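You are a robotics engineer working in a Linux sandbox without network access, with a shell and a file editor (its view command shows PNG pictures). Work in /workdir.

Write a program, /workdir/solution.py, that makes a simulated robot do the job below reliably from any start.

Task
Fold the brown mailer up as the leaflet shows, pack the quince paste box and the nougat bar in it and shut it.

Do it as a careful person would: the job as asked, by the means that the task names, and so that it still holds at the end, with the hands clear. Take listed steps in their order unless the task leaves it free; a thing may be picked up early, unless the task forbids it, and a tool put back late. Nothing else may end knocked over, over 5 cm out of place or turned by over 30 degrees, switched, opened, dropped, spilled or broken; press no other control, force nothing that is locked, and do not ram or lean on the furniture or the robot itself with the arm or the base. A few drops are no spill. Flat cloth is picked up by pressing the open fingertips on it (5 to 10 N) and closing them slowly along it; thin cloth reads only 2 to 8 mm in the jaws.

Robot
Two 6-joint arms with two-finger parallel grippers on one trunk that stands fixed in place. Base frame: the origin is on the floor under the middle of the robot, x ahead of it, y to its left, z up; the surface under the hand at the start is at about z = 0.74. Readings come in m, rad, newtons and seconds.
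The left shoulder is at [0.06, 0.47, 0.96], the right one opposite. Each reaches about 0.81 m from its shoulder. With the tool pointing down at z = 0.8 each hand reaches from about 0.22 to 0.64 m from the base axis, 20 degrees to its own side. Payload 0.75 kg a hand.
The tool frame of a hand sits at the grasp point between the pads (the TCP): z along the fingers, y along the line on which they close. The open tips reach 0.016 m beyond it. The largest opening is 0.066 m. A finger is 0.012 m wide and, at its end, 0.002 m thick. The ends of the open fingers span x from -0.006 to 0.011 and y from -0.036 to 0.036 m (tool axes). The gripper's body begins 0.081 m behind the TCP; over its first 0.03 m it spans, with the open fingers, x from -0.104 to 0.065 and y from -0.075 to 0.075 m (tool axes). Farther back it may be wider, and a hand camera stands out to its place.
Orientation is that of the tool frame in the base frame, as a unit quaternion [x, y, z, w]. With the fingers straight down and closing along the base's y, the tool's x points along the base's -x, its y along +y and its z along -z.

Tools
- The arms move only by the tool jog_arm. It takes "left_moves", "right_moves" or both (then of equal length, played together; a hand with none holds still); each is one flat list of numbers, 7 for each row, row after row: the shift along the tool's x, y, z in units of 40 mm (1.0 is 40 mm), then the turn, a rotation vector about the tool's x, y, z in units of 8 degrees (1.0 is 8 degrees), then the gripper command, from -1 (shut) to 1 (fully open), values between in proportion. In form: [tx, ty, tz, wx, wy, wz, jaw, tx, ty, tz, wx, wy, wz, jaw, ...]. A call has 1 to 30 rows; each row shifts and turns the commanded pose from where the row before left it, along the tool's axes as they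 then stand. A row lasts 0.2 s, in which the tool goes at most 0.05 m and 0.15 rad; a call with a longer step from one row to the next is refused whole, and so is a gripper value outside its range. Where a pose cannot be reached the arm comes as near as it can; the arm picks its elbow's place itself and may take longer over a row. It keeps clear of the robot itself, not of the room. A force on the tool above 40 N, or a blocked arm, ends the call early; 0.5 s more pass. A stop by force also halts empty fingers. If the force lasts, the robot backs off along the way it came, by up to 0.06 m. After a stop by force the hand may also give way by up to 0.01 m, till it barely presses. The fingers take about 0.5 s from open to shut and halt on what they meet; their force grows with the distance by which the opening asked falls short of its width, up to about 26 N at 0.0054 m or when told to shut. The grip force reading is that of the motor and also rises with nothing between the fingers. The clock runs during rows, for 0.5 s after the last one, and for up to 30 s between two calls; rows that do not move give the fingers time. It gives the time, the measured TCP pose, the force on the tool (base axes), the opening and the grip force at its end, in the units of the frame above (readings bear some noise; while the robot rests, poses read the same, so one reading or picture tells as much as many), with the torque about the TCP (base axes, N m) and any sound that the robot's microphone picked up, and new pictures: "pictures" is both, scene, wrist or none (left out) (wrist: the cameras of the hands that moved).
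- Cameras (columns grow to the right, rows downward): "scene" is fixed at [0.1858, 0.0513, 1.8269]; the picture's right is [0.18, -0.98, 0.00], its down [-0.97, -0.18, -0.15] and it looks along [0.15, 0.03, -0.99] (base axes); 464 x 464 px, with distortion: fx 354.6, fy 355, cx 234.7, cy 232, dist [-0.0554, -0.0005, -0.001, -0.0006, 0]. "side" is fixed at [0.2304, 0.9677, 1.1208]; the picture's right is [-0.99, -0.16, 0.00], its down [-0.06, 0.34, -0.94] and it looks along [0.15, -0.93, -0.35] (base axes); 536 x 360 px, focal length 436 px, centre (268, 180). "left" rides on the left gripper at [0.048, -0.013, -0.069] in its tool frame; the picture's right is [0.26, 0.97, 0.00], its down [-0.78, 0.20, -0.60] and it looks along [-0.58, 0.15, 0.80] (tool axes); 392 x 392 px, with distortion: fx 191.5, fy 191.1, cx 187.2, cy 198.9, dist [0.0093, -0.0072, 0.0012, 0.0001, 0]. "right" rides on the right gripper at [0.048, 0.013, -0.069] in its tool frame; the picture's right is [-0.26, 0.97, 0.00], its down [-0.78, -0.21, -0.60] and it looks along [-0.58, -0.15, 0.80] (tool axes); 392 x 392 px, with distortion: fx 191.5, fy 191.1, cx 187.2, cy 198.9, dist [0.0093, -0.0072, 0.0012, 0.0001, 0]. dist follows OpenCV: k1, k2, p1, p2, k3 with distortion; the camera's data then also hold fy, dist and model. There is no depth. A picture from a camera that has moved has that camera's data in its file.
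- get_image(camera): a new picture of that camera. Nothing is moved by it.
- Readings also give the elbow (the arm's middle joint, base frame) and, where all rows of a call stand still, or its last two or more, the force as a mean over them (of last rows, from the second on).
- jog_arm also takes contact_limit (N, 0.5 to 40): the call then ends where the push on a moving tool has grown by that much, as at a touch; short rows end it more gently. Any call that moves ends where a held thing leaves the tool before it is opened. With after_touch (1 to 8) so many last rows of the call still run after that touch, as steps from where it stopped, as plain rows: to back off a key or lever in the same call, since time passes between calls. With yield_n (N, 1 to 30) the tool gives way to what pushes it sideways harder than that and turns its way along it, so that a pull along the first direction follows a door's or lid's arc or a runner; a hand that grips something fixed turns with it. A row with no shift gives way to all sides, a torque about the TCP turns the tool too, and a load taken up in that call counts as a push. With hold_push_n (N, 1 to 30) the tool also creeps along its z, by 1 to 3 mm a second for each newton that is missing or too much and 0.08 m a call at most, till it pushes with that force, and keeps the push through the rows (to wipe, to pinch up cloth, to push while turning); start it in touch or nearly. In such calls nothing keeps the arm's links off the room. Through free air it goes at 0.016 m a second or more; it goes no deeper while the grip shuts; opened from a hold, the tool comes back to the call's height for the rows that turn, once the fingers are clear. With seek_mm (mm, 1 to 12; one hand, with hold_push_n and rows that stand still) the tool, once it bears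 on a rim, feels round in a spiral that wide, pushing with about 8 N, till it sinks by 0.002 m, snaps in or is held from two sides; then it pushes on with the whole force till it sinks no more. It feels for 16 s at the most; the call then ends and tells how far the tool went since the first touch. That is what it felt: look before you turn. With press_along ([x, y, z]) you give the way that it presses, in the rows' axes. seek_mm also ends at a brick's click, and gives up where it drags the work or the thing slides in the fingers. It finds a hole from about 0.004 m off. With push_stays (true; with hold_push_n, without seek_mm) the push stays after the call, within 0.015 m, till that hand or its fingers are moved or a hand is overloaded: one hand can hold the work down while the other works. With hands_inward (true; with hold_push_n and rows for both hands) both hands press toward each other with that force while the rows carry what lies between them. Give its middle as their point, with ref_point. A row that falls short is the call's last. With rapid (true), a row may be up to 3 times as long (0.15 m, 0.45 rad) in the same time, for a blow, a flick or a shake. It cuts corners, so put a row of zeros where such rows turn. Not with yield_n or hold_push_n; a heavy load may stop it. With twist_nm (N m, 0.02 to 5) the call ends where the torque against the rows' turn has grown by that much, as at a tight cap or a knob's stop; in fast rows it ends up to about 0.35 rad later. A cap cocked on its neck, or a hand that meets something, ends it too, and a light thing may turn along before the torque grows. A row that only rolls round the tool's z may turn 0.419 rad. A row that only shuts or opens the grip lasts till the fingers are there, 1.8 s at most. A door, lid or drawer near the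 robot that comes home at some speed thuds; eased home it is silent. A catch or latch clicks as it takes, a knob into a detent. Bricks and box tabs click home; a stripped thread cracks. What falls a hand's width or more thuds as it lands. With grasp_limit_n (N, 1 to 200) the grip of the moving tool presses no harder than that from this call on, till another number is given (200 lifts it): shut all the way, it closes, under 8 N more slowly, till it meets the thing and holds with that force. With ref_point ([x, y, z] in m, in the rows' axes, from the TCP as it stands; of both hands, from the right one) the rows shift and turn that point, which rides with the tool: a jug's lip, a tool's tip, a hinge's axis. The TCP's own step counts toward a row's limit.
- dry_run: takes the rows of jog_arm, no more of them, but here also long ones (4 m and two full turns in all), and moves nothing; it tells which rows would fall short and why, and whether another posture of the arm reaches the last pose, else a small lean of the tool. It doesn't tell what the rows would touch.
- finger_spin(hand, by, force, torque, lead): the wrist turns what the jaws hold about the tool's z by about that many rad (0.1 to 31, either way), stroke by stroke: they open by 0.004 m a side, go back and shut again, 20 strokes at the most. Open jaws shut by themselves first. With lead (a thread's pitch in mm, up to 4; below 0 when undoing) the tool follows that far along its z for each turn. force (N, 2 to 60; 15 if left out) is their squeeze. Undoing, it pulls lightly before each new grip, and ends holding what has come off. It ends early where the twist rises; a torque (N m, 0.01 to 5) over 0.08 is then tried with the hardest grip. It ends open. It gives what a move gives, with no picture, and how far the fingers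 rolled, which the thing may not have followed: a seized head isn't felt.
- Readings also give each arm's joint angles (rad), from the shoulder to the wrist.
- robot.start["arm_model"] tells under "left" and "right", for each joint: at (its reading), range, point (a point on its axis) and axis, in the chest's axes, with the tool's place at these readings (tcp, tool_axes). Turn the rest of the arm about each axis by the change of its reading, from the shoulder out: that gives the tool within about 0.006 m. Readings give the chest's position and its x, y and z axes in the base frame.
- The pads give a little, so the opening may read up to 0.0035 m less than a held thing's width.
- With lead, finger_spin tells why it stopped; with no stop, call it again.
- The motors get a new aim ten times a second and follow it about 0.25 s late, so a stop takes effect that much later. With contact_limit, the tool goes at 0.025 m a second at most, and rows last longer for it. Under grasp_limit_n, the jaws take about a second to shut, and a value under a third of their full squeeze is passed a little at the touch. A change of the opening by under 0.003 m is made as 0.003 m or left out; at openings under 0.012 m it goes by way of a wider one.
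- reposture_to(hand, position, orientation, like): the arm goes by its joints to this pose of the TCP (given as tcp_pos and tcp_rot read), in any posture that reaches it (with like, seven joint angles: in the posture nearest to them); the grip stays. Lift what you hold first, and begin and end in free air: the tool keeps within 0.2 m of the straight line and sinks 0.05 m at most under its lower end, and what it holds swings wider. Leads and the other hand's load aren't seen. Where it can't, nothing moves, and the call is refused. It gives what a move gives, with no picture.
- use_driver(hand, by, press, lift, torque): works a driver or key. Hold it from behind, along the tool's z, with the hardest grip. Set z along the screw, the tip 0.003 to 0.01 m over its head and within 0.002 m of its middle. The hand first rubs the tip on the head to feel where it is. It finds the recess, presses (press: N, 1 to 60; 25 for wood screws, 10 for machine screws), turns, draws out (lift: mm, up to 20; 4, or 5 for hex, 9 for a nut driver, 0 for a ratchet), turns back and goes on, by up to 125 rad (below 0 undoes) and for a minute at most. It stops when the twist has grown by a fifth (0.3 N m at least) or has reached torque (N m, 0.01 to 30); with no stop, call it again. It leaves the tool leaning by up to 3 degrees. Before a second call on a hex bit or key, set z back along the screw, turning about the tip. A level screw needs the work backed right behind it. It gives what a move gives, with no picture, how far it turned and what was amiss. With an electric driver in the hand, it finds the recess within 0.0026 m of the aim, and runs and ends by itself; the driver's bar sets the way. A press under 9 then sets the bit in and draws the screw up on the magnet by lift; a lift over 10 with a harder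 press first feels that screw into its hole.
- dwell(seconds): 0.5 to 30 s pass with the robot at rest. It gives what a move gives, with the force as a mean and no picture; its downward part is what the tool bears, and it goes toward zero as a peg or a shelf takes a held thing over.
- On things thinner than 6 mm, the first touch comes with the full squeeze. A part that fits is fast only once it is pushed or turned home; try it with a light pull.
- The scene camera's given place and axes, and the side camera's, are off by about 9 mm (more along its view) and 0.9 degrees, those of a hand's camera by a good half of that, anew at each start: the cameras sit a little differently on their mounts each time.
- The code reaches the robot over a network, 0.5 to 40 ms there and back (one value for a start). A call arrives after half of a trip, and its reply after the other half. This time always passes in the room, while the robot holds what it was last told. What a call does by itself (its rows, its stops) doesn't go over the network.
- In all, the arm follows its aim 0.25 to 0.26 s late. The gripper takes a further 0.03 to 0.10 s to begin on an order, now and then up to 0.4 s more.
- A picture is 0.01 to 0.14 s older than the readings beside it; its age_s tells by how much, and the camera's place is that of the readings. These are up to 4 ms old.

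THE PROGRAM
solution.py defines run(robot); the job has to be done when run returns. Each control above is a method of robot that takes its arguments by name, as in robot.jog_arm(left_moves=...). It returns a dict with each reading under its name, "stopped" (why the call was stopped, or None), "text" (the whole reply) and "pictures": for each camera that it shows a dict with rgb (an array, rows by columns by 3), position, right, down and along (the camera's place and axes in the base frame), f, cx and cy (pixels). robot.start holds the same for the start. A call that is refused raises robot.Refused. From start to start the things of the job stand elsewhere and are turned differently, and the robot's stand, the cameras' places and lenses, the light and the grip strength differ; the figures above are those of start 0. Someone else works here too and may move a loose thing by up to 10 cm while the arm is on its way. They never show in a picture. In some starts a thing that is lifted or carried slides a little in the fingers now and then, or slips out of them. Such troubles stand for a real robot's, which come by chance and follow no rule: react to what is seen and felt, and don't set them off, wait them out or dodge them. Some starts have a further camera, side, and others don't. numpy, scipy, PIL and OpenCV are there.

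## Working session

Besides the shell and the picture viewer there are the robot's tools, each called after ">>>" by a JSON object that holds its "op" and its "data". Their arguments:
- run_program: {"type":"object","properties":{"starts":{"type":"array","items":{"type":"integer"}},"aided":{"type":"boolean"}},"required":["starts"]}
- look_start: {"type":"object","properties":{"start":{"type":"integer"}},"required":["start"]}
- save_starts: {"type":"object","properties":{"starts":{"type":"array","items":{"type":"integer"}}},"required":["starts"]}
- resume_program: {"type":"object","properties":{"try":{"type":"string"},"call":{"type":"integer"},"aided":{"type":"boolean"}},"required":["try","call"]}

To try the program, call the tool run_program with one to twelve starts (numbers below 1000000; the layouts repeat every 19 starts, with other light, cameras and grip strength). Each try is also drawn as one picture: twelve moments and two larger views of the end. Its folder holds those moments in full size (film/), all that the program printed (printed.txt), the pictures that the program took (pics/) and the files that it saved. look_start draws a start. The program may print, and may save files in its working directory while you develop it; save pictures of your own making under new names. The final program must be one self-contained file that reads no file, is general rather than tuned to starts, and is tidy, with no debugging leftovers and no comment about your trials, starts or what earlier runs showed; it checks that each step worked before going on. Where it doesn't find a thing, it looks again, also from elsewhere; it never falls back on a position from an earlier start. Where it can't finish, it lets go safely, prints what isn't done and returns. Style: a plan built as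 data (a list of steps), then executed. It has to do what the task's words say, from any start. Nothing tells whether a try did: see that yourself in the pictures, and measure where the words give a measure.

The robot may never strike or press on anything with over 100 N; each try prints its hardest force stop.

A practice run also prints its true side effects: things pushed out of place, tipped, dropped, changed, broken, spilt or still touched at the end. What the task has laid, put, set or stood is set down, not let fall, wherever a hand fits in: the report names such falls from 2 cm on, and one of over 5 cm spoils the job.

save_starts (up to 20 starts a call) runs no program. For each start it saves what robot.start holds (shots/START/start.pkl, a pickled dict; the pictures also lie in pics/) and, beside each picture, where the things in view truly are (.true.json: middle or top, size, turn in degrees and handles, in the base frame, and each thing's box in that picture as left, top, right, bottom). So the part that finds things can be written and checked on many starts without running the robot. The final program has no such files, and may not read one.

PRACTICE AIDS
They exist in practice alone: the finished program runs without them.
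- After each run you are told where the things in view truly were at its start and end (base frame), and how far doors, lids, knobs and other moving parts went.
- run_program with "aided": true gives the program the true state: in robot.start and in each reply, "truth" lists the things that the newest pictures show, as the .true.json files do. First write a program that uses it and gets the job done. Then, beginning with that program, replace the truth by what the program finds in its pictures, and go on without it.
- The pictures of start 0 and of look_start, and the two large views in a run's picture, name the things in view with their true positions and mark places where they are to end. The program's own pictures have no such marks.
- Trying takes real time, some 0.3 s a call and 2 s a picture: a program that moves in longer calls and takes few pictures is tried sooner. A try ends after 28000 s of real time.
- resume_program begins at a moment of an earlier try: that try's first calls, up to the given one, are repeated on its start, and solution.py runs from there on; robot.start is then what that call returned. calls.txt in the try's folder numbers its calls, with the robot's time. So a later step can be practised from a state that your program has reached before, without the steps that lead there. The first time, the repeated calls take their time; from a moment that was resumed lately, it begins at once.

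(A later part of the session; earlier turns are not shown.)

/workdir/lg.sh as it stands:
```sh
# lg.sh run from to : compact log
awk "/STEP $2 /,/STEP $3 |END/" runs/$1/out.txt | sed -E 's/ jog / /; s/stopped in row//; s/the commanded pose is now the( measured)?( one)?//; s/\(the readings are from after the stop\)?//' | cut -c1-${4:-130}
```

```bash
cd /workdir && sh lg.sh 049_start14 8 9 150 | grep -v " rep " | head -110; ls runs/049_start14
```

```text
STEP 8 roll a side wall in call 334 t=696
NEED set the walls upright call 334
  335 703s R[6,-59,156] e[5.7,-21.6,6.3] F10 w14 | beL=87 B=78 feL=85 L=-50 F=85 beR=86 wR=9 feR=86
  336 704s R[1,-38,148] e[1.3,-1.4,-1.6] F9 w14 | 
  337 706s R[1,-38,10] e[1.1,-1.0,-1.8] F4 w14 | 
  338 708s R[2,-38,4] e[2.2,-0.7,2.1] F30 w14 | 
  339 708s L[50,216,216] e[-0.2,1.1,1.2] F4 w66 | 
  340 711s L[124,191,97] e[-1.3,0.7,-0.6] F3 w66 | 
  341 713s L[126,71,94] e[-1.0,-0.7,0.3] F8 w66 | 
  342 715s L[128,71,93] e[0.6,-1.2,-1.1] F9 w2 | 
  343 717s L[105,71,108] e[-2.1,-1.3,-0.7] F9 w2 | B=90
  344 719s L[107,179,109] e[-0.6,-0.5,1.0] F7 w43 | 
  345 721s R[-1,-38,154] e[-1.2,-0.7,1.9] F2 w14 | 
  346 728s L[50,215,216] e[-0.4,-0.3,1.2] F6 w66 R[43,-194,210] e[-6.7,21.0,-5.2] F8 w66 | 
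  347 729s L[49,215,216] e[-0.6,-0.2,1.2] F7 w66 R[49,-214,215] e[-1.1,0.6,0.5] F6 w66 | 
TRUE [380.  13.   3.] F=85 B=90 L=-48 feL=85 beL=87 feR=86 beR=86 wR=9
NEED raise a side wall call 352
  353 738s R[6,-58,157] e[5.8,-21.4,6.7] F9 w14 | 
  354 739s R[1,-38,149] e[0.6,-0.8,-1.1] F9 w14 | 
  355 740s R[-1,-39,12] e[-0.5,-2.2,0.2] F3 w14 | 
  356 742s R[-1,-40,4] e[-0.8,-2.8,1.9] F36 w14 | 
  357 746s L[0,198,152] e[0.3,-0.3,-0.9] F3 w66 | 
  358 748s L[-1,196,14] e[-0.9,-0.4,-1.0] F3 w66 | 
  359 752s L[0,192,5] e[0.3,4.5,2.9] F29 w66 | 
  360 752s L[1,190,4] e[1.3,33.2,-51.5] F7 w66 STOP  3 (right hand): the force on the tool passed its limit at 42 N (the reading | 
PRINT raise a side wall:  3 (right hand): the force on the tool passed its limit at 42 N ; 
  361 755s L[1,199,124] e[-0.6,2.6,0.2] F3 w66 | 
  362 756s L[2,200,189] e[0.2,3.3,-1.0] F4 w66 | 
  363 759s R[1,-68,119] e[1.4,-2.3,-2.0] F4 w28 | 
  364 760s R[0,-69,188] e[0.2,-3.2,-2.1] F4 w28 | 
  365 767s L[49,219,214] e[-0.7,3.6,-0.6] F7 w66 R[45,-197,211] e[-5.2,17.5,-4.4] F8 w66 | 
  366 768s L[49,219,214] e[-0.8,3.7,-0.6] F6 w66 R[51,-215,214] e[0.7,-0.2,-1.3] F5 w66 | 
TRUE [381.  14.   3.] F=85 B=89 L=-48 feL=85 beL=87 feR=86 beR=86 wR=9
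  372 776s R[5,-59,156] e[5.5,-21.9,6.0] F9 w14 | 
  373 778s R[-1,-38,148] e[-1.3,-0.9,-1.7] F9 w14 | 
  374 779s R[-1,-37,11] e[-1.0,-0.4,-1.1] F3 w14 | 
  375 781s R[0,-37,4] e[-0.5,-0.5,1.9] F34 w14 | 
  376 785s L[0,199,151] e[-0.1,0.4,-1.2] F2 w66 | 
  377 787s L[-1,196,16] e[-0.9,-1.1,1.0] F3 w66 | 
  378 790s L[1,192,4] e[0.8,4.5,2.6] F28 w66 | 
  379 794s L[1,157,61] e[0.9,-0.1,5.1] F8 w66 | tL=7 iL=56
  380 797s L[0,198,44] e[-0.1,1.0,0.2] F7 w66 | tL=0 iL=25
  381 798s L[1,198,165] e[1.0,0.8,1.0] F3 w66 | 
  382 800s R[-1,-36,154] e[-1.0,0.6,2.2] F4 w14 | 
  383 807s L[51,216,216] e[0.9,0.6,1.2] F6 w66 R[43,-194,208] e[-7.0,20.9,-6.6] F8 w66 | 
  384 808s L[51,216,216] e[0.8,0.7,1.2] F6 w66 R[48,-215,216] e[-1.9,0.2,0.8] F9 w66 | 
TRUE [381.  14.   2.] F=85 B=89 L=-49 feL=85 beL=87 iL=25 feR=86 beR=86 wR=9
  390 816s R[7,-60,156] e[6.6,-22.8,6.4] F8 w14 | 
  391 818s R[0,-39,149] e[-0.4,-1.5,-1.2] F8 w14 | 
  392 819s R[-1,-38,11] e[-0.6,-1.4,-1.4] F3 w14 | 
  393 821s R[-1,-39,4] e[-0.6,-2.4,2.0] F34 w14 | 
  394 824s L[0,251,84] e[0.0,1.0,-0.1] F4 w0 | 
  395 826s L[1,241,7] e[1.1,1.1,-0.5] F5 w0 | 
  396 827s L[0,215,3] e[-0.1,0.6,-0.4] F6 w0 | 
  397 829s L[-1,205,27] e[-0.6,-0.3,1.1] F4 w0 | oL=4 tL=4 iL=33
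  398 830s L[0,188,49] e[-0.3,-1.6,2.0] F4 w0 | oL=11 tL=7 iL=41
  399 832s L[1,166,70] e[1.2,-2.1,2.6] F1 w0 | oL=22 tL=10 iL=49
  400 833s L[0,155,74] e[0.1,-1.2,-0.3] F3 w30 | oL=38
  401 835s L[-2,131,73] e[-1.6,-2.2,-0.9] F6 w58 | oL=57
  402 836s L[-2,101,74] e[-1.6,-1.1,-1.8] F7 w61 | oL=76 feL=87
  403 838s L[-1,79,72] e[-1.5,-0.2,-2.3] F10 w56 | beL=90 oL=90 iL=45 feL=90
  404 839s L[0,83,70] e[0.4,-0.2,-0.8] F6 w44 | beL=96 feL=93
  405 840s L[1,87,66] e[0.8,-0.4,-0.6] F8 w32 | iL=52
  406 841s L[0,85,60] e[0.1,-0.0,1.4] F4 w31 | beL=90 tL=32 iL=59 feL=90
  407 844s L[1,85,56] e[1.5,1.1,1.9] F4 w28 STOP  3 (left hand): the held thing left the tool;   | oL=88 tL=28 iL=91 B=88
  408 846s L[0,84,51] e[0.4,0.1,-3.1] F11 w24 R[0,-39,4] e[0.1,-2.3,1.9] F32 w14 | oL=90 tL=34 iL=102
  409 847s L[0,87,46] e[-0.3,0.9,-1.4] F5 w18 STOP  2 (left hand): the held thing left the tool;   | tL=53 iL=110
  410 848s L[-1,86,47] e[-0.7,0.1,-1.2] F2 w22 R[0,-39,4] e[-0.4,-1.9,2.0] F7 w14 STOP  3 (right hand): the force on the tool passed its limit at 45 N
PRINT roll a side wall in:  3 (right hand): the force on the tool passed its limit at 45 N ; 
  411 851s L[-2,147,147] e[-0.9,1.1,-3.1] F7 w36 dP[2, 1, 0] | oL=51 tL=25 iL=61
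  412 852s L[-1,147,188] e[-0.1,1.4,-2.1] F4 w36 dP[2, 1, 0] | beL=87 feL=85
  413 855s R[0,-67,119] e[-0.2,-1.2,-2.2] F3 w28 dP[5, 1, 0] | 
  414 856s R[1,-67,186] e[0.9,-1.5,-4.1] F4 w28 dP[5, 1, 0] | 
  415 863s L[51,215,211] e[0.6,-0.4,-3.7] F3 w66 R[45,-197,210] e[-5.2,17.7,-4.9] F8 w66 dP[5, 1, 0] | 
  416 864s L[51,215,211] e[0.8,-0.4,-3.6] F4 w66 R[50,-216,214] e[0.5,-0.5,-0.9] F8 w66 dP[5, 1, 0] | 
TRUE [386.  15.   2.] F=85 B=88 L=-49 feL=85 beL=87 oL=50 tL=25 iL=61 feR=86 beR=86 wR=9
NEED slide the mailer into place call 421
  422 870s L[-6,0,149] e[-0.7,0.2,-1.3] F12 w66 | 
  423 872s L[-5,0,12] e[-0.5,-0.1,-0.4] F4 w66 | 
  424 873s L[-6,0,4] e[-0.8,0.4,1.8] F30 w66 | 
  425 875s L[-20,2,3] e[-4.2,1.4,1.3] F11 w66 dP[-12, 1, 0] | oL=49
  426 877s L[-6,-1,153] e[-0.2,-1.3,0.8] F3 w66 | 
  427 881s L[50,215,215] e[-0.1,-0.0,0.3] F7 w66 R[50,-215,216] e[0.2,-0.2,1.4] F6 w66 | 
TRUE [375.  15.   2.] F=85 B=88 L=-49 feL=85 beL=87 oL=49 tL=25 iL=61 feR=86 beR=86 wR=9
NEED set the walls upright call 432
  433 889s R[5,-59,156] e[4.8,-21.7,5.7] F8 w14 | 
  434 890s R[-1,-37,148] e[-0.7,-0.4,-1.7] F10 w14 | 
  435 892s R[-1,-38,12] e[-0.6,-0.8,-0.0] F4 w14 | 
  436 894s R[0,-38,4] e[-0.1,-0.7,1.8] F31 w14 | 
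  437 896s L[-60,51,164] e[2.1,0.3,-0.4] F7 w42 | 
  438 897s L[-63,50,44] e[-0.9,-0.7,-0.5] F3 w42 | oL=45 iL=68
  439 899s L[-38,51,52] e[-0.3,-0.1,-0.6] F7 w42 | iL=61 F=89
  440 900s L[-49,51,171] e[0.2,-0.0,1.0] F3 w42 | 
  441 902s R[-1,-36,153] e[-0.5,0.9,1.2] F3 w14 | 
  442 909s L[52,214,218] e[1.5,-1.0,2.8] F4 w66 R[45,-194,208] e[-5.1,21.3,-6.7] F7 w66 | 
  443 910s L[52,214,218] e[1.7,-1.1,3.3] F3 w66 R[49,-214,215] e[-1.0,1.1,0.5] F7 w66 | 
TRUE [375.  16.   2.] F=89 B=87 L=-49 feL=85 beL=87 oL=44 tL=25 iL=61 feR=85 beR=86 wR=9
  449 919s R[7,-59,158] e[6.7,-21.8,7.5] F10 w14 | 
  450 920s R[0,-38,148] e[0.1,-0.5,-1.7] F9 w14 | 
  451 922s R[0,-37,12] e[-0.3,0.0,0.2] F3 w14 | 
  452 923s R[1,-36,4] e[1.2,0.8,2.0] F31 w14 | 
  453 926s L[0,251,83] e[-0.3,1.3,-0.9] F3 w0 | 
  454 928s L[1,239,7] e[0.6,-0.2,-0.3] F4 w0 | 
  455 929s L[0,214,3] e[0.4,-0.6,-1.0] F9 w0 | 
  456 931s L[1,202,29] e[1.4,-2.7,2.7] F6 w0 | 
  457 932s L[-1,188,48] e[-0.6,-2.2,1.9] F5 w0 | 
  458 934s L[0,166,69] e[0.3,-2.0,2.2] F5 w0 | 
  459 935s L[-1,154,74] e[-0.5,-2.0,-0.2] F3 w30 | 
  460 937s L[-2,132,75] e[-1.8,-1.7,0.2] F6 w58 | 
  461 938s L[-1,102,74] e[-1.1,-0.2,-2.5] F7 w61 | oL=63
calls.txt
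data.pkl
film
film.png
out.txt
pics
printed.txt
solution.py
states.pkl
```

```bash
cd /workdir && grep -n "def side" -A75 st.py | head -150
```

```text
122:def side1(g,sg,sq=0):
123-    h,o=('left','right')[::sg];mv=lambda wps,**k:g.move(**{h:[mirror(w,sg) for w in wps]},**k)
124-    g.sync(o,*mirror(([0,-70,170],HE),sg))
125-    hold(g,o,*mirror(([0,-45,0],HE),sg),-.5,26,(0,5*sg))
126-    if sq: square(g,sg)
127-    g.sync(h,*mirror(([0,230,150],D),sg))
128-    u=(0,1);r=62.1;N0,N=7,12;lam=4.5
129-    f=lambda p,F=(0,0,0),t=0:fin(p,pad(u,lam-t),1,1,F);o=np.array([0,159.5,0.]);U=rad(u,0);e=o+U*r
130-    mv([f(e+U*10+Z*90),f(e+U*8+Z*12)])
131-    mv([f(e+U*5+Z*4),f(e+U*5,-2*Z),f(e+U*4-Z,-8*Z),f(e-Z,-4*Z-4*U),f(e-U-Z,-N0*U-4*Z)]+[f(e-U-Z,-N0*U-Z*k) for k in(13,22,22,13,5)],v=3,tag='in',pic='wrist')
132-    for aa in((0,5),(10,15),(20,25,30),(35,40,45),(50,55,60)):
133-        mv([f(o+rad(u,a)*(r-1),-rad(u,a)*np.interp(a,[0,20,45,60],[N0,N,N,8])+rad(u,a+90)*KAP*107*el(a/2)/r,np.interp(a,[0,10,30,60],[0,10,10,0])) for a in aa],v=50,tag=f'lift {aa[-1]}',pic='wrist')
134-    mv([f(o+rad(u,45)*(r-1)),f(o+rad(u,25)*(r+4)),f(o+rad(u,25)*(r+18)+Z*10),f(e+U*25+Z*70)],v=8,tag='off',pic='wrist')
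135:def side2(g,sg):
136-    h,o=('left','right')[::sg];mv=lambda wps,**k:g.move(**{h:[mirror(w,sg) for w in wps]},**k)
137-    p,R,j=rollway(*ROLL[0])
138-    mv([(p+[0,35,50],R,-1),(p+[0,25,3],R,-1)],tag='ready')
139-    mv([(p,R,-1)],v=6,tag='under',pic='wrist')
140-    for s in ROLL[1:]:
141-        p,R,j=rollway(*s);F=np.array([0,-3,0]) if s[0]>30 else np.zeros(3)
142-        mv([(p,R,j,F)],v=6,w=.07,tag=f'roll {s}',pic='wrist')
143-        if s[1] in(62,90,135): g.look('side')
144-    for w,z in((26,32),(18,28),(12,26),(4,26),(4,26)):
145-        mv([(*fin([0,94.6,z],D,1,w/33-1)[:3],[0,-3,0])]*2,v=6,tag=f'squeeze {w}',pic='wrist');g.say('   width',g.arm[h].width)
146-    g.look('side')
147-    mv([([0,89,26],D,0)]*3+[([0,89,110],D,0)],v=15,tag='open',pic='wrist');g.look('side')
148-NAMES={'back':'back wall','front':'front wall','lid':'lid','tuck':'tuck flap'}
149-def state(g):
150-    S=g.__dict__.setdefault('S',{})
151-    for tag,r,_ in g.log:
152-        for t in r.get('truth',[]):
153-            if 'now' in t: S[t['name'][13:]]=t['now']
154-    return S
155-def square(g,sg):
156-    h,o=('left','right')[::sg];mv=lambda wps,**k:g.move(**{h:[mirror(w,sg) for w in wps]},**k)
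157-    u=(-1,0);A=rx(-15)@pad(u,8,-1);O=np.array([-56.5,45,1.5])
158-    at=lambda a:fin(O+rad(u,a)*48-rad(u,a+90)*1.5,A,-1,0.3)
159-    g.sync(h,*mirror(([-60,70,160],A),sg))
160-    mv([(at(58)[0]+Z*60,A,.3),at(58)],tag='ready')
161-    mv([at(92),at(92)],v=6,tag='push')
162-    mv([at(75),(at(75)[0]+Z*90,A,1)],tag='off',pic='wrist')
163-    T=state(g);S=dict(back=T['back wall'],lid=T['lid'])
164-    mv([([0,200,170],A,1)])
165-    g.sync(h,*mirror(on('lid',S,[185,190,15],RW),sg))
166-    mv([(*on('lid',S,[185,y,1.5],RW),j) for y,j in((170,1),(72,1))],v=20,tag='on',pic='wrist')
167-    mv([(*on('lid',S,[185,72,1.5],RW),j) for j in(0,-.6,-1,-1)],tag='pinch')
168-    S=dict(back=91,lid=-46)
169-    mv([(*on('lid',S,[185,72,1.5],RW),-1,[-2,0,-2])]*2,v=5,w=.05,tag='square',pic='wrist')
170-    mv([(*on('lid',S,[185,y,1.5],RW),.3) for y in(72,72,72,170)],v=20,tag='open',pic='wrist');g.look('side')
171-def rollway(root,top,inner,rho,lam,w,N,x=0):
172-    """hand pose whose inner fingertip bears on the inner wall's outer face"""
173-    S=dict(outerL=root,topL=top,innerL=inner);R=pad((0,1),lam);eps=90-lam+28;phi=root+top+inner;u=(0,1)
174-    end=on('innerL',S,[x,221.6,0])
175-    B=end-rad(u,max(phi,eps))*(58.6-rho)
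176-    if B[2]<3: B=end-rad(u,eps)*(end[2]-3)/np.sin(np.radians(eps))
177-    B=B+R[:,1]*np.interp(phi+lam,[180,225],[2,0])
178-    if w is None: w=(94.6-B[1])/np.cos(np.radians(lam))
179-    return fin(B,R,-1,w/33-1,rad(u,phi+90)*N)
180-ROLL=[(0,1,23,39,42,0,0),(6,4,31,39,42,0,1),(13,7,38,39,42,0,2),(24,10,43,39,46,0,2),(40,10,42,35,50,0,2),(58,10,42,28,45,10,3),(76,10,42,20,38,18,4),(90,15,44,15,30,20,8),
181- (90,45,46,14,30,None,9),(90,70,46,14,30,None,9),(90,98,46,14,30,None,9)]
182-SQ=[(90,95,58,24,18,None,6),(90,92,72,34,5,None,3),(90,90,90,38,0,None,2)]
183:def side2(g,sg):
184-    h,o=('left','right')[::sg];mv=lambda wps,**k:g.move(**{h:[mirror(w,sg) for w in wps]},**k)
185-    p,R,j,F=rollway(*ROLL[0])
186-    mv([(p+[0,35,50],R,-1),(p+[0,25,3],R,-1)],tag='ready')
187-    mv([(p,R,-1)],v=6,tag='under',pic='wrist')
188-    for s in ROLL[1:]:
189-        mv([rollway(*s)],v=6,w=.07,tag=f'roll {s[:3]}',pic='wrist')
190-    g.r=g.robot.dwell(seconds=8);g.look(h)
191-    for s in SQ:
192-        mv([rollway(*s)],v=6,w=.07,tag=f'sq {s[:3]}',pic='wrist');g.say('   width',g.arm[h].width)
193-    p,R=g.goal(h);mv([mirror((p,R,-1,[0,0,-6]),sg)]*3,tag='shut',pic='wrist')
194-    mv([([0,89,26],D,0)]*3+[([0,89,110],D,0)],v=15,tag='open',pic='wrist');g.look('side')
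195:def side2(g,sg):
196-    h,o=('left','right')[::sg];mv=lambda wps,**k:g.move(**{h:[mirror(w,sg) for w in wps]},**k)
197-    p,R,j,F=rollway(*ROLL[0])
198-    mv([(p+[0,35,50],R,-1),(p+[0,25,3],R,-1)],tag='ready')
199-    mv([(p,R,-1)],v=6,tag='under',pic='wrist')
200-    for s in ROLL[1:]:
201-        mv([rollway(*s)],v=6,w=.07,tag=f'roll {s[:3]}')
202-    g.r=g.robot.dwell(seconds=8);g.look(h)
203-    for s in SQ[:2]:
204-        mv([rollway(*s)],v=6,w=.07,tag=f'sq {s[:3]}')
205-    for w,z in((25,28),(29,12),(25,12),(22,12),(19,12),(16,12),(12,12),(9,12)):
206-        mv([fin([0,95,z],D,1,w/33-1)]*2,v=5,tag=f'w{w} z{z}');g.say('   width',g.arm[h].width,g.r[h+'_grasp_force'])
207-    mv([([0,89,13],D,0)]*3+[([0,89,110],D,0)],v=15,tag='open',pic='wrist')
208-    R=lean(0,0,90)
209-    mv([([0,88,110],R,.8),([0,88,75],R,.8)],tag='over',pic='wrist')
210-    mv([([0,88,66],R,.8,[0,0,-F]) for F in(0,8,16,22,22,22,10,0)],v=4,tag='press')
211-    mv([([0,88,130],R,.8)],tag='up',pic='wrist')
212-    unhold(g,o,130)
213-RW2=rz(-25)@RW
214-HW=lean(60,8,180)
215-def wing(g,sg):
216-    h,o=('left','right')[::sg];mv=lambda wps,**k:g.move(**{h:[mirror(w,sg) for w in wps]},**k)
217-    S=dict(back=88,lid=-46);at=lambda w,y,j,x=180:(*on('wingL',dict(S,wingL=w),[x+(y-107)*.466,y,1.5],RW2),j)
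218-    g.sync(o,*mirror(([-15,-50,170],HW),sg))
219-    hold(g,o,*mirror(([-5,-20,0],HW),sg),-1,24,(0,3*sg),up=100)
220-    g.sync(h,*mirror(at(10,185,0)[:2],sg))
221-    mv([at(5,160,.3),at(5,107,.3)],v=20,tag='on',pic='wrist')
222-    mv([at(5,107,j) for j in(-.3,-1,-1,-1)],tag='pinch',pic='wrist')
223-    mv([at(w,107,-1) for w in(20,35,50,65,80,92)],w=.08,tag='fold',pic='wrist')
224-    g.r=g.robot.dwell(seconds=7);g.look('side')
225-    mv([at(w,107,-1) for w in(75,55)],w=.08,tag='back')
226-    mv([at(55,107,-.3)]*3+[at(55,165,-.3)],v=15,tag='open',pic='wrist')
227-    def jaws(y,w,F=0): 
228-        p,R=on('lid',S,[182,y,-1.5],RW);return (*fin(p,R,1,w/33-1)[:3],[0,-F,0])
229-    mv([jaws(160,31)],tag='side',pic='wrist')
230-    for y,w,F in((120,31,0),(105,34,2),(95,39,3),(83,42,5),(65,42,6),(45,42,6),(30,42,2),(30,34,0),(30,27,0)):
231-        mv([jaws(y,w,F)]*2,v=6,tag=f'y{y} w{w}',pic='wrist')
232-    g.r=g.robot.dwell(seconds=10);g.look('side')
233-    mv([jaws(30,64)]*3+[jaws(165,64)],v=15,tag='off',pic='wrist');g.look('side')
234-    unhold(g,o,140)
235-def pack(g,sg):
236-    h=('left','right')[sg<0];mv=lambda wps,**k:g.move(**{h:wps},**k)
237-    name,w,c,z,t=(('nougat bar',34,-20,22,-13),('quince paste box',46,19,21,15))[sg<0]
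238-    T=[t for t in g.robot.get_image(camera='scene')['truth'] if t['name']==name][0]
239-    p=(np.array(T['centre'])-g.c)@g.M*1000;yaw=T['yaw']-np.degrees(np.arctan2(g.M[1,0],g.M[0,0]))
240-    q=lambda p,R:g.arm[h].solve(*g.W((p,R)))
241-    def q6(p,R):
242-        try: return abs(q(p,R)[5])
243-        except ValueError: return 9
244-    R=min((lean(0,0,yaw+k) for k in(0,180)),key=lambda R:q6(p,R));P=min((lean(0,t,k) for k in(90,-90)),key=lambda R:q6([c,0,z],R))
245-    g.sync(h,p+Z*130,R)
246-    mv([(p+Z*90,R,1)],tag='over',pic='wrist')
247-    mv([(p+Z*20,R,1),(p,R,1)],v=15,tag='down',pic='wrist')
248-    mv([(p,R,-1)]*8,tag='grip',pic='wrist',grasp_limit_n=20);g.say(g.arm[h].width,g.r[h+'_grasp_force'])
249-    mv([(p+Z*20,R,-1),(p+Z*130,R,-1)],v=20,tag='lift',pic='wrist')
250-    e=np.array([c,0,z]);top=e-P[:,2]*85
251-    mv([([-10,sg*150,130],P,-1),(top,P,-1)],v=25,tag='carry',pic='wrist');g.say(g.arm[h].width)
252-    mv([(e-P[:,2]*20,P,-1),(e,P,-1)],v=10,tag='lower',pic='wrist');g.look('side')
253-    j=(w+6)/33-1
254-    mv([(e,P,j)]*5,tag='open',pic='wrist',grasp_limit_n=200)
255-    mv([(e-P[:,2]*20,P,j),(e-P[:,2]*110,P,j),([-20,sg*220,150],P,j)],v=20,tag='out',pic='both')
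256-    for T in g.r['truth']:
257-        if T['name']==name: g.say(np.round((np.array(T['centre'])-g.c)@g.M*1000),T['yaw'],T['tilt'])
258-def tuckpinch(l,t,y=62,j=-1,flip=0): return (*on('tuck',dict(back=90,lid=l,tuck=t),[262,y,1.5],RW@rz(180*flip)),j)
259-def tuckpush(l,t,b,L,w,N=0,y=-35):
260-    S=dict(back=90,lid=l,tuck=t);p,Q=on('tuck',S,[229+b,y,0],np.eye(3));R=rx(-20)@lean(0,L,-90)
261-    side=-np.sign(R[0,1])
262-    return fin(p+Z*2*Q[2,2]**2,R,side,w/33-1,Q[:,2]*N)
263-def lidpush(l,d,L,w,N=0,y=-35):
264-    p,Q=on('lid',dict(back=90,lid=l),[119.8+d,y,0],np.eye(3));R=rx(-20)@lean(0,L,-90)
265-    return fin(p+Z*2,R,np.sign(R[0,1]),w/33-1,Q[:,2]*N)
266-HR=lean(90,42,0)
267-def tuckpush(l,t,b,L,w,N=0,y=-30):
268-    S=dict(back=90,lid=l,tuck=t);p,Q=on('tuck',S,[229+b,y,0],np.eye(3));R=rx(-26)@lean(0,L,-90)
269-    return fin(p+Z*2.5*Q[2,2]**2,R,-np.sign(R[0,1]),w/33-1,Q[:,2]*N)
270-def lidpush(l,d,L,w,N=0,y=-30):
```

```bash
cd /workdir && sh lg.sh 049_start14 8 9 150 | grep -v " rep " | sed -n '111,230p' | grep -v "w14 | $" | cut -c1-140
```

```text
  462 940s L[-3,79,71] e[-2.6,0.1,-3.5] F7 w56 | beL=89 oL=89 feL=89
  463 941s L[-3,82,67] e[-2.7,-1.1,-3.6] F3 w43 | 
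  464 942s L[-4,87,60] e[-3.8,0.2,-5.8] F3 w32 | 
  465 943s L[-4,85,55] e[-3.9,0.4,-4.0] F3 w31 | tL=32 iL=80
  466 944s L[-3,82,53] e[-3.1,-1.7,-1.0] F3 w27 | tL=37 iL=88
  467 946s L[-2,84,48] e[-2.0,-2.1,0.3] F9 w20 | tL=40 iL=109
  468 954s dwe | 
  469 956s L[0,82,42] e[-0.1,-2.0,2.4] F11 w21 | tL=43
  470 958s L[2,83,35] e[1.6,-2.3,3.6] F12 w19 | iL=118
  471 959s L[1,81,30] e[1.2,-1.7,1.5] F7 w25 | iL=114
  472 960s L[1,79,18] e[0.9,-1.3,0.5] F4 w29 | 
  473 961s L[1,81,17] e[0.6,-1.4,0.1] F6 w24 | iL=121
  474 962s L[1,83,17] e[0.6,-1.4,0.3] F7 w20 | iL=124
  475 963s L[1,84,17] e[0.7,-1.9,0.4] F7 w20 | 
  476 964s L[1,84,16] e[0.7,-2.9,0.4] F7 w16 | iL=126
  477 966s L[0,87,17] e[0.0,-1.7,0.8] F3 w12 STOP  2 (left hand): the held thing left the tool;   | tL=54 iL=122
  479 968s L[0,89,16] e[-0.4,-1.3,0.3] F11 w8 | tL=58
  480 969s L[0,89,16] e[-0.3,-1.3,2.4] F21 w8 | 
  481 970s L[0,89,16] e[-0.3,-1.4,5.0] F6 w8 STOP  2 (left hand): the force on the tool passed its limit at 44 N (the readings | tL=60
PRINT roll a side wall in:  2 (left hand): the force on the tool passed its limit at 44 N ; 
  482 974s L[1,90,134] e[1.4,1.5,-2.0] F4 w22 dP[1, 5, -2] | beL=87 oL=52 tL=32 iL=73 feL=85
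  483 974s L[1,90,188] e[1.5,1.3,-1.6] F4 w22 dP[1, 5, -2] | 
  484 977s R[0,-64,118] e[-0.4,-0.9,-2.6] F5 w28 dP[1, 5, -2] | 
  485 978s R[0,-64,189] e[0.2,-1.4,-1.4] F4 w28 dP[1, 5, -2] | 
  486 985s L[50,215,213] e[-0.3,-0.0,-1.6] F6 w66 R[44,-197,211] e[-5.9,17.9,-4.0] F7 w66 dP[1, 5, -2] | 
  487 986s L[50,215,213] e[-0.4,0.1,-1.6] F6 w66 R[50,-215,213] e[-0.1,0.2,-1.5] F7 w66 dP[1, 5, -2] | 
TRUE [376.  21.   0.] F=88 B=87 L=-49 feL=85 beL=87 oL=52 tL=32 iL=73 feR=85 beR=86 wR=9
  497 1003s L[0,250,84] e[0.4,0.4,0.7] F2 w0 | 
  498 1004s L[1,239,9] e[1.1,-0.9,1.7] F5 w0 | 
  499 1006s L[0,214,3] e[0.2,-0.3,-1.0] F5 w0 | 
  500 1007s L[1,203,29] e[1.1,-2.1,2.3] F8 w0 | 
  501 1009s L[0,188,48] e[0.2,-2.1,1.9] F4 w0 | 
  502 1010s L[1,165,70] e[0.8,-3.1,3.1] F3 w0 | 
  503 1012s L[0,154,75] e[-0.5,-2.2,1.1] F3 w30 | 
  504 1013s L[-2,130,74] e[-2.3,-3.0,-0.8] F6 w58 | 
  505 1015s L[-1,100,73] e[-1.4,-2.0,-2.8] F6 w61 | oL=65
  506 1016s L[-1,78,71] e[-1.4,-0.5,-3.1] F8 w56 | beL=90 oL=90 feL=90
  507 1018s L[-1,83,68] e[-1.0,-0.6,-3.0] F2 w43 | 
  508 1018s L[-3,88,60] e[-3.0,0.9,-6.7] F2 w31 | 
  509 1020s L[-3,85,54] e[-2.9,0.1,-4.8] F3 w31 | tL=34 iL=80
  510 1022s L[-3,84,52] e[-2.6,-0.4,-2.0] F6 w26 | tL=38 iL=93
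  511 1023s L[0,84,47] e[-0.4,-1.6,-0.7] F10 w21 | tL=43 iL=106
  512 1032s dwe | 
  513 1033s L[1,83,41] e[1.4,-1.0,1.3] F11 w22 | tL=46 iL=109
  514 1034s L[2,84,34] e[2.3,-1.4,3.2] F13 w20 | iL=115
  515 1036s L[1,82,29] e[0.8,-0.9,-0.0] F6 w26 | iL=111
  516 1037s L[0,82,16] e[0.4,1.8,-1.2] F2 w30 | iL=115
  517 1038s L[0,82,16] e[-0.4,-0.8,-0.4] F5 w26 | 
  518 1039s L[0,83,16] e[-0.4,-1.0,-0.2] F7 w22 | iL=119
  519 1041s L[0,85,16] e[-0.3,-0.5,0.1] F6 w20 | tL=48 iL=121
  520 1042s L[-1,86,17] e[-0.7,-0.8,0.7] F7 w16 | iL=124
  521 1043s L[-1,87,16] e[-0.7,-1.6,0.1] F9 w12 | tL=52
  522 1044s L[-1,89,16] e[-0.5,-0.9,0.2] F10 w8 | tL=58
  523 1045s L[0,89,16] e[-0.5,-1.0,2.5] F20 w8 | iL=121
  524 1046s L[0,89,16] e[-0.2,-1.0,5.3] F39 w8 | tL=60
  525 1047s L[0,89,16] e[-0.4,-1.0,6.8] F7 w8 STOP  2 (left hand): the force on the tool passed its limit at 44 N (the readings | iL=119
PRINT roll a side wall in:  2 (left hand): the force on the tool passed its limit at 44 N ; 
  526 1050s L[0,92,133] e[0.8,2.5,-2.3] F4 w22 dP[2, 6, -1] | beL=87 oL=52 tL=33 iL=73 B=86 feL=85 beR=82
  527 1051s L[0,92,187] e[0.8,1.8,-3.1] F5 w22 dP[2, 6, -1] | 
  528 1054s R[0,-67,116] e[-0.5,-2.2,-4.9] F4 w28 dP[1, 5, -1] | feR=82
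  529 1055s R[2,-65,189] e[1.3,-0.7,-0.9] F4 w28 dP[1, 5, -1] | 
  530 1062s L[50,215,214] e[0.1,-0.0,-0.9] F8 w66 R[44,-198,211] e[-5.5,17.3,-4.2] F8 w66 dP[1, 5, -1] | 
  531 1063s L[50,215,214] e[-0.1,0.2,-0.9] F7 w66 R[51,-215,213] e[0.5,0.0,-1.8] F8 w66 dP[1, 5, -1] | 
TRUE [377.  26.  -1.] F=87 B=86 L=-50 feL=85 beL=87 oL=51 tL=33 iL=73 feR=82 beR=82 wR=9
NEED slide the mailer into place call 536
  537 1068s L[-6,0,150] e[-1.0,-0.2,-0.1] F11 w66 | 
  538 1070s L[-6,0,12] e[-1.3,0.2,0.2] F4 w66 | 
  539 1072s L[-6,1,4] e[-1.4,0.5,1.6] F25 w66 | 
  540 1073s L[-7,-10,3] e[-0.7,1.6,1.2] F23 w66 dP[-1, -9, 1] | 
  541 1075s L[-5,1,155] e[0.1,2.0,3.1] F4 w66 | 
  542 1079s L[51,215,216] e[1.4,0.5,1.2] F7 w66 R[50,-215,216] e[-0.2,0.2,1.4] F6 w66 | 
TRUE [376.  16.   0.] F=87 B=86 L=-50 feL=85 beL=87 oL=50 tL=33 iL=73 feR=82 beR=82 wR=10
  552 1096s L[-1,250,83] e[-0.6,0.2,-0.4] F2 w0 | 
  553 1097s L[-1,239,9] e[-0.7,-0.2,1.1] F5 w0 | 
  554 1098s L[1,216,3] e[0.6,1.3,-0.8] F5 w0 | 
  555 1100s L[1,203,28] e[1.3,-1.7,1.9] F6 w0 | 
  556 1102s L[1,188,49] e[0.9,-2.2,2.9] F4 w0 | 
  557 1104s L[0,166,70] e[0.5,-2.1,2.8] F4 w0 | 
  558 1105s L[0,155,74] e[-0.4,-1.8,0.3] F3 w30 | 
  559 1106s L[-1,131,74] e[-1.2,-2.2,-0.4] F5 w58 | 
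  560 1108s L[-1,102,74] e[-1.1,-0.4,-2.4] F7 w61 | oL=64 F=87
  561 1109s L[-2,79,71] e[-2.2,0.0,-3.8] F8 w56 | beL=90 oL=90 feL=90
  562 1110s L[-1,83,67] e[-0.9,0.1,-3.2] F3 w44 | 
  563 1111s L[-4,88,59] e[-3.9,1.0,-7.1] F2 w30 | 
  564 1112s L[-3,85,54] e[-3.4,0.8,-4.8] F3 w30 | tL=36 iL=78
  565 1114s L[-3,84,52] e[-3.1,0.2,-2.3] F5 w26 | tL=39 iL=92
  566 1116s L[-2,85,47] e[-2.1,-0.6,-1.3] F7 w20 | tL=44 iL=108
  567 1124s dwe | 
  568 1125s L[0,84,41] e[0.1,-0.2,0.8] F12 w20 | tL=48
  569 1126s L[2,84,34] e[1.5,-1.0,3.0] F15 w18 | iL=115 feL=92
  570 1128s L[1,82,29] e[1.2,-0.7,0.8] F2 w26 | iL=110 feL=89
  571 1129s L[-1,80,18] e[-1.0,-0.5,0.9] F4 w29 | 
  572 1131s L[-1,83,17] e[-1.0,0.7,0.0] F7 w25 | iL=116
  573 1132s L[-1,83,17] e[-1.1,-1.1,0.3] F8 w22 | 
  574 1133s L[-1,85,16] e[-0.7,-0.2,0.2] F8 w18 | tL=50 iL=120
  575 1134s L[-1,87,16] e[-0.8,-0.5,0.1] F7 w15 | iL=123
  576 1135s L[-1,88,16] e[-0.8,-0.9,0.4] F4 w12 STOP  2 (left hand): the held thing left the tool;   | tL=55
  578 1138s L[-2,90,13] e[-1.8,-0.5,-2.9] F13 w8 | tL=58
  579 1138s L[-2,89,13] e[-1.7,-0.5,-0.9] F21 w8 | iL=121
  580 1139s L[-2,89,13] e[-1.6,-0.5,2.2] F36 w8 | 
  581 1140s L[-1,89,13] e[-1.5,-0.6,4.1] F40 w8 | tL=61
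  582 1142s L[-2,90,13] e[-2.3,-0.3,1.8] F5 w8 dP[1, 2, 0] | iL=118
  583 1144s L[0,91,118] e[0.5,2.2,-2.2] F5 w33 dP[1, 2, 0] | beL=87 oL=52 tL=34 iL=73 feL=85
  586 1152s L[1,89,118] e[0.7,0.6,-2.2] F6 w60 | 
  588 1153s L[-1,87,76] e[-0.5,-0.6,1.0] F4 w60 | iL=77
  589 1156s L[0,85,68] e[-0.4,-3.0,1.8] F8 w60 | beL=92 iL=88
  590 1157s L[2,88,152] e[1.6,-0.0,1.7] F4 w60 dP[-1, 3, 0] | beL=87 iL=74
  591 1164s L[44,196,207] e[-5.6,-19.1,-7.6] F7 w66 R[48,-215,213] e[-1.7,0.2,-1.8] F7 w66 dP[-1, 3, 0] | 
```

```bash
cd /workdir && grep -E "roll|sq |w[0-9]+ z|press" runs/038*/out.txt 2>/dev/null | cut -c1-200 | tail -32; ls runs | tail -20; ls runs/038*
```

```text
343 resumed after w0 z8 F-22 L[33, 85, 13] e[1.6, -5.7, 4.8] F[5, -11, 20] R[32, -49, 3] e[-1.5, 0.6, 0.7] F[3, -1, 28] | M[32, -3, 0] y1 t0 BW=84 FW=84 LFE=90 LIW=103 LLW=10 LOW=90 LWT=77 RBE=78 RFE=
357 press 0 L[0, 88, 66] e[-0.2, -0.1, 0.2] F[0, -1, 8] heard: click, click | M[-1, 0, 0] y1 t0 BW=86 FW=86 LBE=90 LFE=90 LIW=98 LLW=10 LOW=90 LWT=81 RBE=78 RFE=78
358 press 8 L[0, 88, 66] e[-0.3, -0.1, 0.1] F[1, -1, 13] | M[-1, 0, 0] y1 t0 BW=88 FW=88 L=-46 LBE=90 LIW=98 LLW=10 LOW=90 LWT=81 RBE=78 RFE=78
359 press 16 L[-1, 88, 65] e[-0.6, 0.2, -1.0] F[2, -2, 16] | M[-1, 0, 0] y1 t0 BW=88 FW=88 L=-46 LBE=90 LIW=91 LLW=10 LOW=90 LWT=88 RBE=78 RFE=78
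360 press 22 L[-1, 88, 65] e[-0.7, 0.3, -1.2] F[6, -7, 23] | M[-1, 0, 0] y1 t0 BW=88 FW=88 L=-46 LBE=90 LIW=90 LLW=10 LOW=90 LWT=90 RBE=78 RFE=78
361 press 28 L[-1, 88, 65] e[-0.6, 0.1, -1.5] F[8, -8, 33] | M[-1, 0, 0] y1 t0 BW=88 FW=88 L=-46 LBE=90 LIW=89 LLW=10 LOW=90 LWT=91 RBE=78 RFE=78
362 press 14 L[-1, 88, 65] e[-0.7, 0.1, -1.4] F[4, -6, 20] | M[-1, 0, 0] y1 t0 BW=88 FW=88 L=-46 LBE=90 LIW=89 LLW=10 LOW=90 LWT=91 RBE=78 RFE=78
363 press 0 L[-1, 88, 65] e[-0.6, 0.0, -1.2] F[0, -1, 8] | M[-1, 0, 0] y1 t0 BW=88 FW=88 L=-46 LBE=90 LIW=88 LLW=10 LOW=90 LWT=91 RBE=78 RFE=78
033_start7
034_start7
035_start7
036_start7
037_start7
038_start7
039_start7
040_start7
041_start7
042_start7
043_start7
044_start7
045_start1
045_start14
046_start14
046_start2
047_start2
048_start14
048_start3
049_start14
calls.txt
film
film.png
log.pkl
out.txt
pics
printed.txt
solution.py
```

```bash
cd /workdir && for r in 036 037 039 040; do echo == $r; grep -E " (roll|sq|w[0-9]+|press)" runs/${r}_start7/out.txt | sed -E 's/(BW|FW|L|LLW|RLW|[LR][BF]E|TF)=-?[0-9]+ ?//g; s/M\[[^]]*\] y-?[0-9]+ t-?[0-9]+//' | cut -c1-150 | head -24; done
```

```text
== 036
308 roll (6, 4, 31) L[2, 204, 28] e[1.6, -0.7, 1.6] F[1, 1, -4] |  LIW=31 LOW=4 LWT=4 
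309 roll (13, 7, 38) L[1, 189, 48] e[1.5, -0.6, 1.5] F[0, 2, -4] |  LIW=39 LOW=10 LWT=7 
311 roll (24, 10, 43) L[2, 167, 69] e[1.6, -1.1, 1.5] F[-1, 2, -4] |  LIW=47 LOW=20 LWT=11 
313 roll (40, 10, 42) L[1, 146, 83] e[1.2, -1.1, 1.8] F[-2, 2, 0] |  LIW=49 LOW=35 LWT=12 
314 roll (58, 10, 42) L[1, 125, 84] e[1.1, -0.4, 0.8] F[0, 2, -4] |  LIW=40 LOW=58 LWT=9 
315 roll (76, 10, 42) L[1, 106, 80] e[0.9, -0.5, 0.2] F[-3, 6, 4] |  LIW=43 LOW=74 LWT=9 
316 roll (90, 15, 44) L[-1, 91, 71] e[-0.8, 1.0, -3.0] F[-5, 8, 6] |  LIW=45 LOW=90 LWT=14 
318 roll (90, 45, 46) L[-1, 86, 61] e[-0.9, 1.6, -3.5] F[-4, 3, 8] |  LIW=50 LOW=90 LWT=50 
318 roll (90, 70, 46) L[-1, 86, 52] e[-0.5, 2.2, -3.8] F[0, 0, 7] |  LIW=47 LOW=87 LWT=80 
320 roll (90, 98, 46) L[0, 88, 47] e[-0.3, 2.0, -1.0] F[2, -7, 10] |  LIW=68 LOW=88 LWT=84 
329 sq (90, 95, 58) L[0, 87, 38] e[-0.4, 2.8, -2.2] F[-4, 2, 3] |  LIW=72 LOW=89 LWT=90 
331 sq (90, 92, 72) L[0, 85, 31] e[0.4, 0.3, 0.1] F[-4, 3, 3] |  LIW=75 LOW=89 LWT=89 
332 sq (90, 90, 90) L[0, 85, 32] e[0.4, -4.5, 5.3] F[-5, 3, 8] |  LIW=78 LOW=89 LWT=87 
== 037
331 resumed after sq (90, 92, 72) L[32, 81, 31] e[0.6, 0.4, -0.0] F[-5, 2, 2] R[33, -50, 3] e[-1.1, 0.1, 0.7] F[2, -2, 30] |  LIW=75 LOW=89 LWT=89 
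332 w25 z28 F0 L[0, 82, 29] e[0.0, -1.0, 1.2] F[-5, 5, 1] |  LIW=68 LOW=89 LWT=89 
333 w29 z12 F0 L[2, 79, 13] e[2.1, -1.6, 1.0] F[-3, 5, 3] |  LIW=69 LOW=89 LWT=90 
335 w25 z12 F0 L[3, 83, 13] e[2.6, 0.2, 1.3] F[5, -6, -3] |  LIW=86 LOW=89 LWT=79 
336 w22 z12 F0 L[2, 83, 13] e[2.4, -0.7, 1.5] F[7, -8, -3] |  LIW=86 LOW=89 LWT=81 
337 w19 z12 F0 L[2, 84, 14] e[2.3, -1.9, 1.7] F[4, -6, 0] |  LIW=87 LOW=89 LWT=81 
338 w16 z12 F0 L[3, 88, 14] e[2.6, 0.8, 2.4] F[-2, 8, 6] |  LIW=112 LOW=90 LWT=68 
338 w13 z12 F0 L[3, 88, 14] e[2.8, -0.6, 1.6] F[5, -7, -3] |  LIW=108 LOW=90 LWT=70 
340 w10 z12 F0 L[3, 88, 14] e[2.7, -2.2, 1.7] F[5, -6, 0] |  LIW=109 LOW=90 LWT=70 
340 w6 z12 F0 L[2, 88, 14] e[2.4, -3.6, 1.5] F[8, -10, 0] |  LIW=110 LOW=90 LWT=70 
341 w0 z12 F0 L[1, 89, 14] e[1.2, -6.0, 1.6] F[8, -13, 0] |  LIW=110 LOW=90 LWT=70 
342 w0 z10 F-10 L[1, 89, 13] e[1.4, -5.8, 3.3] F[5, -8, 14] |  LIW=109 LOW=90 LWT=71 
343 w0 z8 F-22 L[1, 89, 13] e[1.4, -5.8, 4.8] F[6, -10, 21] |  LIW=103 LOW=90 LWT=77 
== 039
407 roll (6, 4, 31) R[1, -204, 27] e[1.4, 0.7, 0.3] F[-1, -1, -4] |  LIW=88 LOW=90 LWT=91 RIW=28 ROW=5 RWT=5
408 roll (13, 7, 38) R[1, -189, 48] e[1.2, 1.1, 1.0] F[-1, -3, -3] |  LIW=88 LOW=90 LWT=91 RIW=36 ROW=11 RWT=10
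410 roll (24, 10, 43) R[1, -168, 68] e[0.9, 0.5, 0.9] F[1, -4, -3] |  LIW=88 LOW=90 LWT=91 RIW=41 ROW=22 RWT=12
412 roll (40, 10, 42) R[0, -146, 83] e[0.5, 1.4, 2.5] F[-4, -5, 2] |  LIW=89 LOW=90 LWT=91 RIW=38 ROW=41 RWT=10
413 roll (58, 10, 42) R[0, -124, 83] e[-0.3, 1.6, -0.0] F[-1, -2, -4] |  LIW=89 LOW=90 LWT=91 RIW=31 ROW=63 RWT=7
414 roll (76, 10, 42) R[-1, -105, 77] e[-0.8, 1.0, -2.0] F[-5, -5, 3] |  LIW=89 LOW=90 LWT=91 RIW=27 ROW=82 RWT=5
416 roll (90, 15, 44) R[0, -91, 70] e[-0.4, -1.6, -4.1] F[-5, -9, 6] |  LIW=89 LOW=90 LWT=91 RIW=39 ROW=90 RWT=24
416 roll (90, 45, 46) R[-1, -87, 59] e[-0.5, -2.5, -5.6] F[-3, -5, 7] |  LIW=89 LOW=90 LWT=91 RIW=38 ROW=90 RWT=70
417 roll (90, 70, 46) R[-1, -85, 51] e[-1.1, -1.4, -5.3] F[-1, 0, 7] |  LIW=89 LOW=90 LWT=91 RIW=38 ROW=87 RWT=90
418 roll (90, 98, 46) R[-1, -87, 45] e[-1.0, -1.5, -2.5] F[2, 7, 8] |  LIW=89 LOW=90 LWT=91 RIW=64 ROW=88 RWT=88
428 sq (90, 95, 58) R[-1, -87, 37] e[-0.7, -2.4, -3.1] F[-4, -2, 5] |  LIW=89 LOW=90 LWT=91 RIW=63 ROW=89 RWT=98
430 sq (90, 92, 72) R[0, -84, 32] e[0.2, 0.7, 0.4] F[-5, -4, 3] |  LIW=89 LOW=90 LWT=91 RIW=64 ROW=89 RWT=98
430 w25 z28 R[1, -82, 28] e[0.6, 0.9, 0.2] F[-4, -6, 3] |  LIW=89 LOW=90 LWT=91 RIW=59 ROW=89 RWT=98
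432 w29 z12 R[2, -79, 13] e[2.0, 1.1, 0.5] F[-4, -5, 4] |  LIW=89 LOW=90 LWT=91 RIW=61 ROW=89 RWT=98
434 w25 z12 R[2, -82, 13] e[2.1, 0.3, 1.1] F[-1, -1, 0] STOP stopped in row 2 (right hand): the held thing left the tool; the commanded pose is now th
== 040
434 resumed after w25 z12 L[28, 42, 2] e[-2.1, -0.4, 0.2] F[-2, 0, 6] R[35, -85, 13] e[2.3, 0.2, 1.3] F[-1, -1, 1] STOP stopped in row 2 (right hand):
436 w22 z12 R[1, -83, 14] e[0.7, 0.9, 1.8] F[4, 6, -4] |  LIW=89 LOW=90 LWT=91 RIW=79 ROW=89 RWT=86
438 w19 z12 R[3, -84, 22] e[0.0, 0.0, 0.0] F[-1, -2, 0] STOP stopped in row 2 (right hand): the held thing left the tool; the commanded pose is now th
439 w19 z12 again L[0, 45, 2] e[-1.5, 0.0, 0.2] F[-3, 5, 18] R[4, -83, 22] e[3.7, 2.2, 9.8] F[-7, -12, 3] |  LIW=89 LOW=90 LWT=91 RIW=89 ROW=90 RWT=77
440 w16 z12 R[4, -85, 22] e[3.9, 2.1, 10.0] F[5, 5, -3] |  LIW=89 LOW=90 LWT=91 RIW=93 ROW=90 RWT=77
442 w12 z12 R[5, -87, 22] e[0.0, 0.0, 0.0] F[-1, -2, 0] STOP stopped in row 2 (right hand): the held thing left the tool; the commanded pose is now th
443 w12 z12 again L[1, 45, 2] e[-1.2, 0.3, 0.2] F[-4, 5, 17] R[5, -87, 22] e[4.7, 1.7, 10.1] F[-1, -5, 4] |  LIW=89 LOW=90 LWT=91 RIW=107 ROW=90 RWT=7
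445 w9 z12 R[4, -88, 22] e[4.3, 2.1, 10.4] F[1, 1, -6] |  LIW=89 LOW=90 LWT=91 RIW=109 ROW=90 RWT=69
454 press R[0, -87, 68] e[-0.3, 0.7, 1.8] F[-3, -4, 0] |  LIW=89 LOW=90 LWT=91 RIW=109 ROW=90 RWT=69
```

```bash
cd /workdir && sh lg.sh 047_start2 8 9 150 | grep -v " rep " | grep -E "tL=|iL=|oL=|HEARD|STOP" | head -40 | cut -c1-120; echo; sh lg.sh 048_start3 8 9 150 | grep -v " rep " | grep -E "tL=|iL=|oL=|HEARD|STOP" | head -24 | cut -c1-120
```

```text
  275 611s L[2,157,60] e[2.0,-0.3,4.7] F8 w66 | iL=56 tL=6
  276 614s L[0,198,43] e[0.0,0.7,-0.9] F7 w66 | iL=26 tL=0
TRUE [373.  12.   2.] F=92 B=92 L=-48 feL=84 beL=89 wL=10 iL=26 feR=86 beR=85
  293 646s L[2,203,28] e[1.6,-1.4,2.0] F6 w0 | iL=33 tL=4 oL=5
  294 647s L[1,189,47] e[0.7,-0.6,0.8] F5 w0 | iL=42 tL=7 oL=10
  295 649s L[1,167,68] e[0.7,-1.0,0.7] F4 w0 | iL=50 tL=10 oL=20
  296 651s L[0,146,82] e[0.2,-1.8,1.7] F4 w0 | oL=36 F=90
  297 652s L[-1,125,84] e[-0.5,-1.0,0.4] F3 w10 | iL=44 oL=59 feL=87
  298 653s L[0,104,80] e[-0.3,-2.3,0.9] F8 w18 | iL=58 tL=12 oL=70
  299 655s L[0,84,81] e[0.1,-5.7,6.4] F13 w20 | iL=50 oL=86 feL=89
  300 656s L[0,78,80] e[0.1,-6.9,15.9] F24 w21 | iL=48 tL=18 oL=90
  301 656s L[0,77,72] e[0.0,-7.2,15.7] F22 w22 | iL=43 tL=83 oL=86
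  302 658s L[0,76,71] e[0.2,-9.3,22.9] F27 w21 | iL=36 tL=89
  303 666s dwe | iL=31 tL=93
  304 667s L[1,74,67] e[0.9,-10.7,26.9] F30 w21 | iL=36 tL=99 oL=89
  305 669s L[1,73,63] e[1.1,-11.8,32.1] F35 w18 | iL=47
  306 670s L[1,69,62] e[1.4,-13.7,34.2] F38 w26 | iL=51
  307 671s L[1,67,62] e[0.9,-13.9,46.4] F6 w29 STOP  3 (left hand): the force on the tool passed its limit at 41 N (the 
  308 674s L[-2,74,179] e[0.4,1.0,-3.7] F4 w43 dP[-2, 6, -1] | iL=28 B=90
  310 677s R[-1,-63,119] e[0.7,-1.2,-3.7] F4 w30 dP[-3, 4, -1] | feR=84 tL=58
  311 678s R[0,-64,186] e[1.5,-1.4,-3.6] F3 w30 dP[-3, 4, -1] | oL=50 feL=86
TRUE [370.  16.   1.] F=89 B=90 L=-48 feL=86 beL=89 wL=10 oL=50 tL=58 iL=28 feR=84 beR=84
  331 714s L[-1,105,79] e[-1.1,-1.2,-0.8] F6 w18 | tL=62
  332 715s L[-2,91,70] e[-2.2,1.6,-3.9] F8 w21 | iL=35 tL=80 oL=56
```

```bash
cd /workdir && grep -h -i "out of reach" runs/0*/out.txt runs/0*/printed.txt | grep -v "OUT OF REACH" | cut -c1-420 | sort | uniq | head -8; grep -c "" runs/048_start3/out.txt; grep -n -B3 -A6 "OUT OF REACH" runs/048_start3/out.txt | cut -c1-200 | head -40
```

```text
35.6 cal L tip[337.2 166.  852.5] e[-7.8  4.1 -7.6] F[-4.3, 1.8, -0.1] w66.0 left hand out of reach, approached as far as the arm can: row 13 (row 13: joint 6 at its end (1 is at the shoulder); short by 0.006 m and 0.122 rad)
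43 fr L[76, 277, 148] e[-106.2, -42.2, 0.9] F[-4, 2, 0] R[85, -277, 150] e[-97.4, 41.3, 2.7] F[-4, -2, 1] left hand out of reach, approached as far as the arm can: row 5 (row 5: the arm can't take that pose from this posture; short by 0.014 m and 0.052 rad) | M[0, -50, 0] y0 t0 
45 fr L[105, 286, 150] e[-78.0, -32.8, 2.4] F[-5, 0, 1] R[86, -277, 149] e[-97.1, 42.0, 2.1] F[-5, -2, 1] right hand out of reach, approached as far as the arm can: row 6 (row 6: the arm can't take that pose from this posture; short by 0.023 m and 0.105 rad) | M0 
49.5 cal R tip[332.1  -4.4 852.9] e[-16.2 -16.   13.1] F[-0.8, -1.1, 1.0] w66.0 right hand out of reach, approached as far as the arm can: row 4 (row 4: joint 2 at its end (1 is at the shoulder); short by 0.03 m and 0.035 rad)
50.3 cal R tip[336.1  -6.7 853.1] e[-133.    29.5   13.3] F[-0.4, -0.6, 1.3] w66.0 right hand out of reach, approached as far as the arm can: row 1 (row 1: joint 2 at its end (1 is at the shoulder); short by 0.028 m and 0.0 rad)
52.4 cal R tip[188.3 -54.4 822.2] e[-110.8   35.8    2.8] F[3.0, 5.6, -2.1] w66.0 right hand out of reach, approached as far as the arm can: row 6 (row 6: the arm would meet the robot's body; short by 0.021 m and 0.087 rad)
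62.9 cal R tip[206.9 -16.2 854.3] e[-141.3   22.9   -5.2] F[-2.6, -4.1, 0.8] w66.0 right hand out of reach, approached as far as the arm can: row 6 (row 6: joint 6 at its end (1 is at the shoulder); short by 0.003 m and 0.087 rad)
65.3 cal R tip[179.7  -1.6 842.8] e[-116.9  -61.9    3.1] F[0.4, 1.2, 3.5] w66.0 right hand out of reach, approached as far as the arm can: row 9 (row 9: the arm would meet the robot's body; short by 0.003 m and 0.087 rad)
366
```

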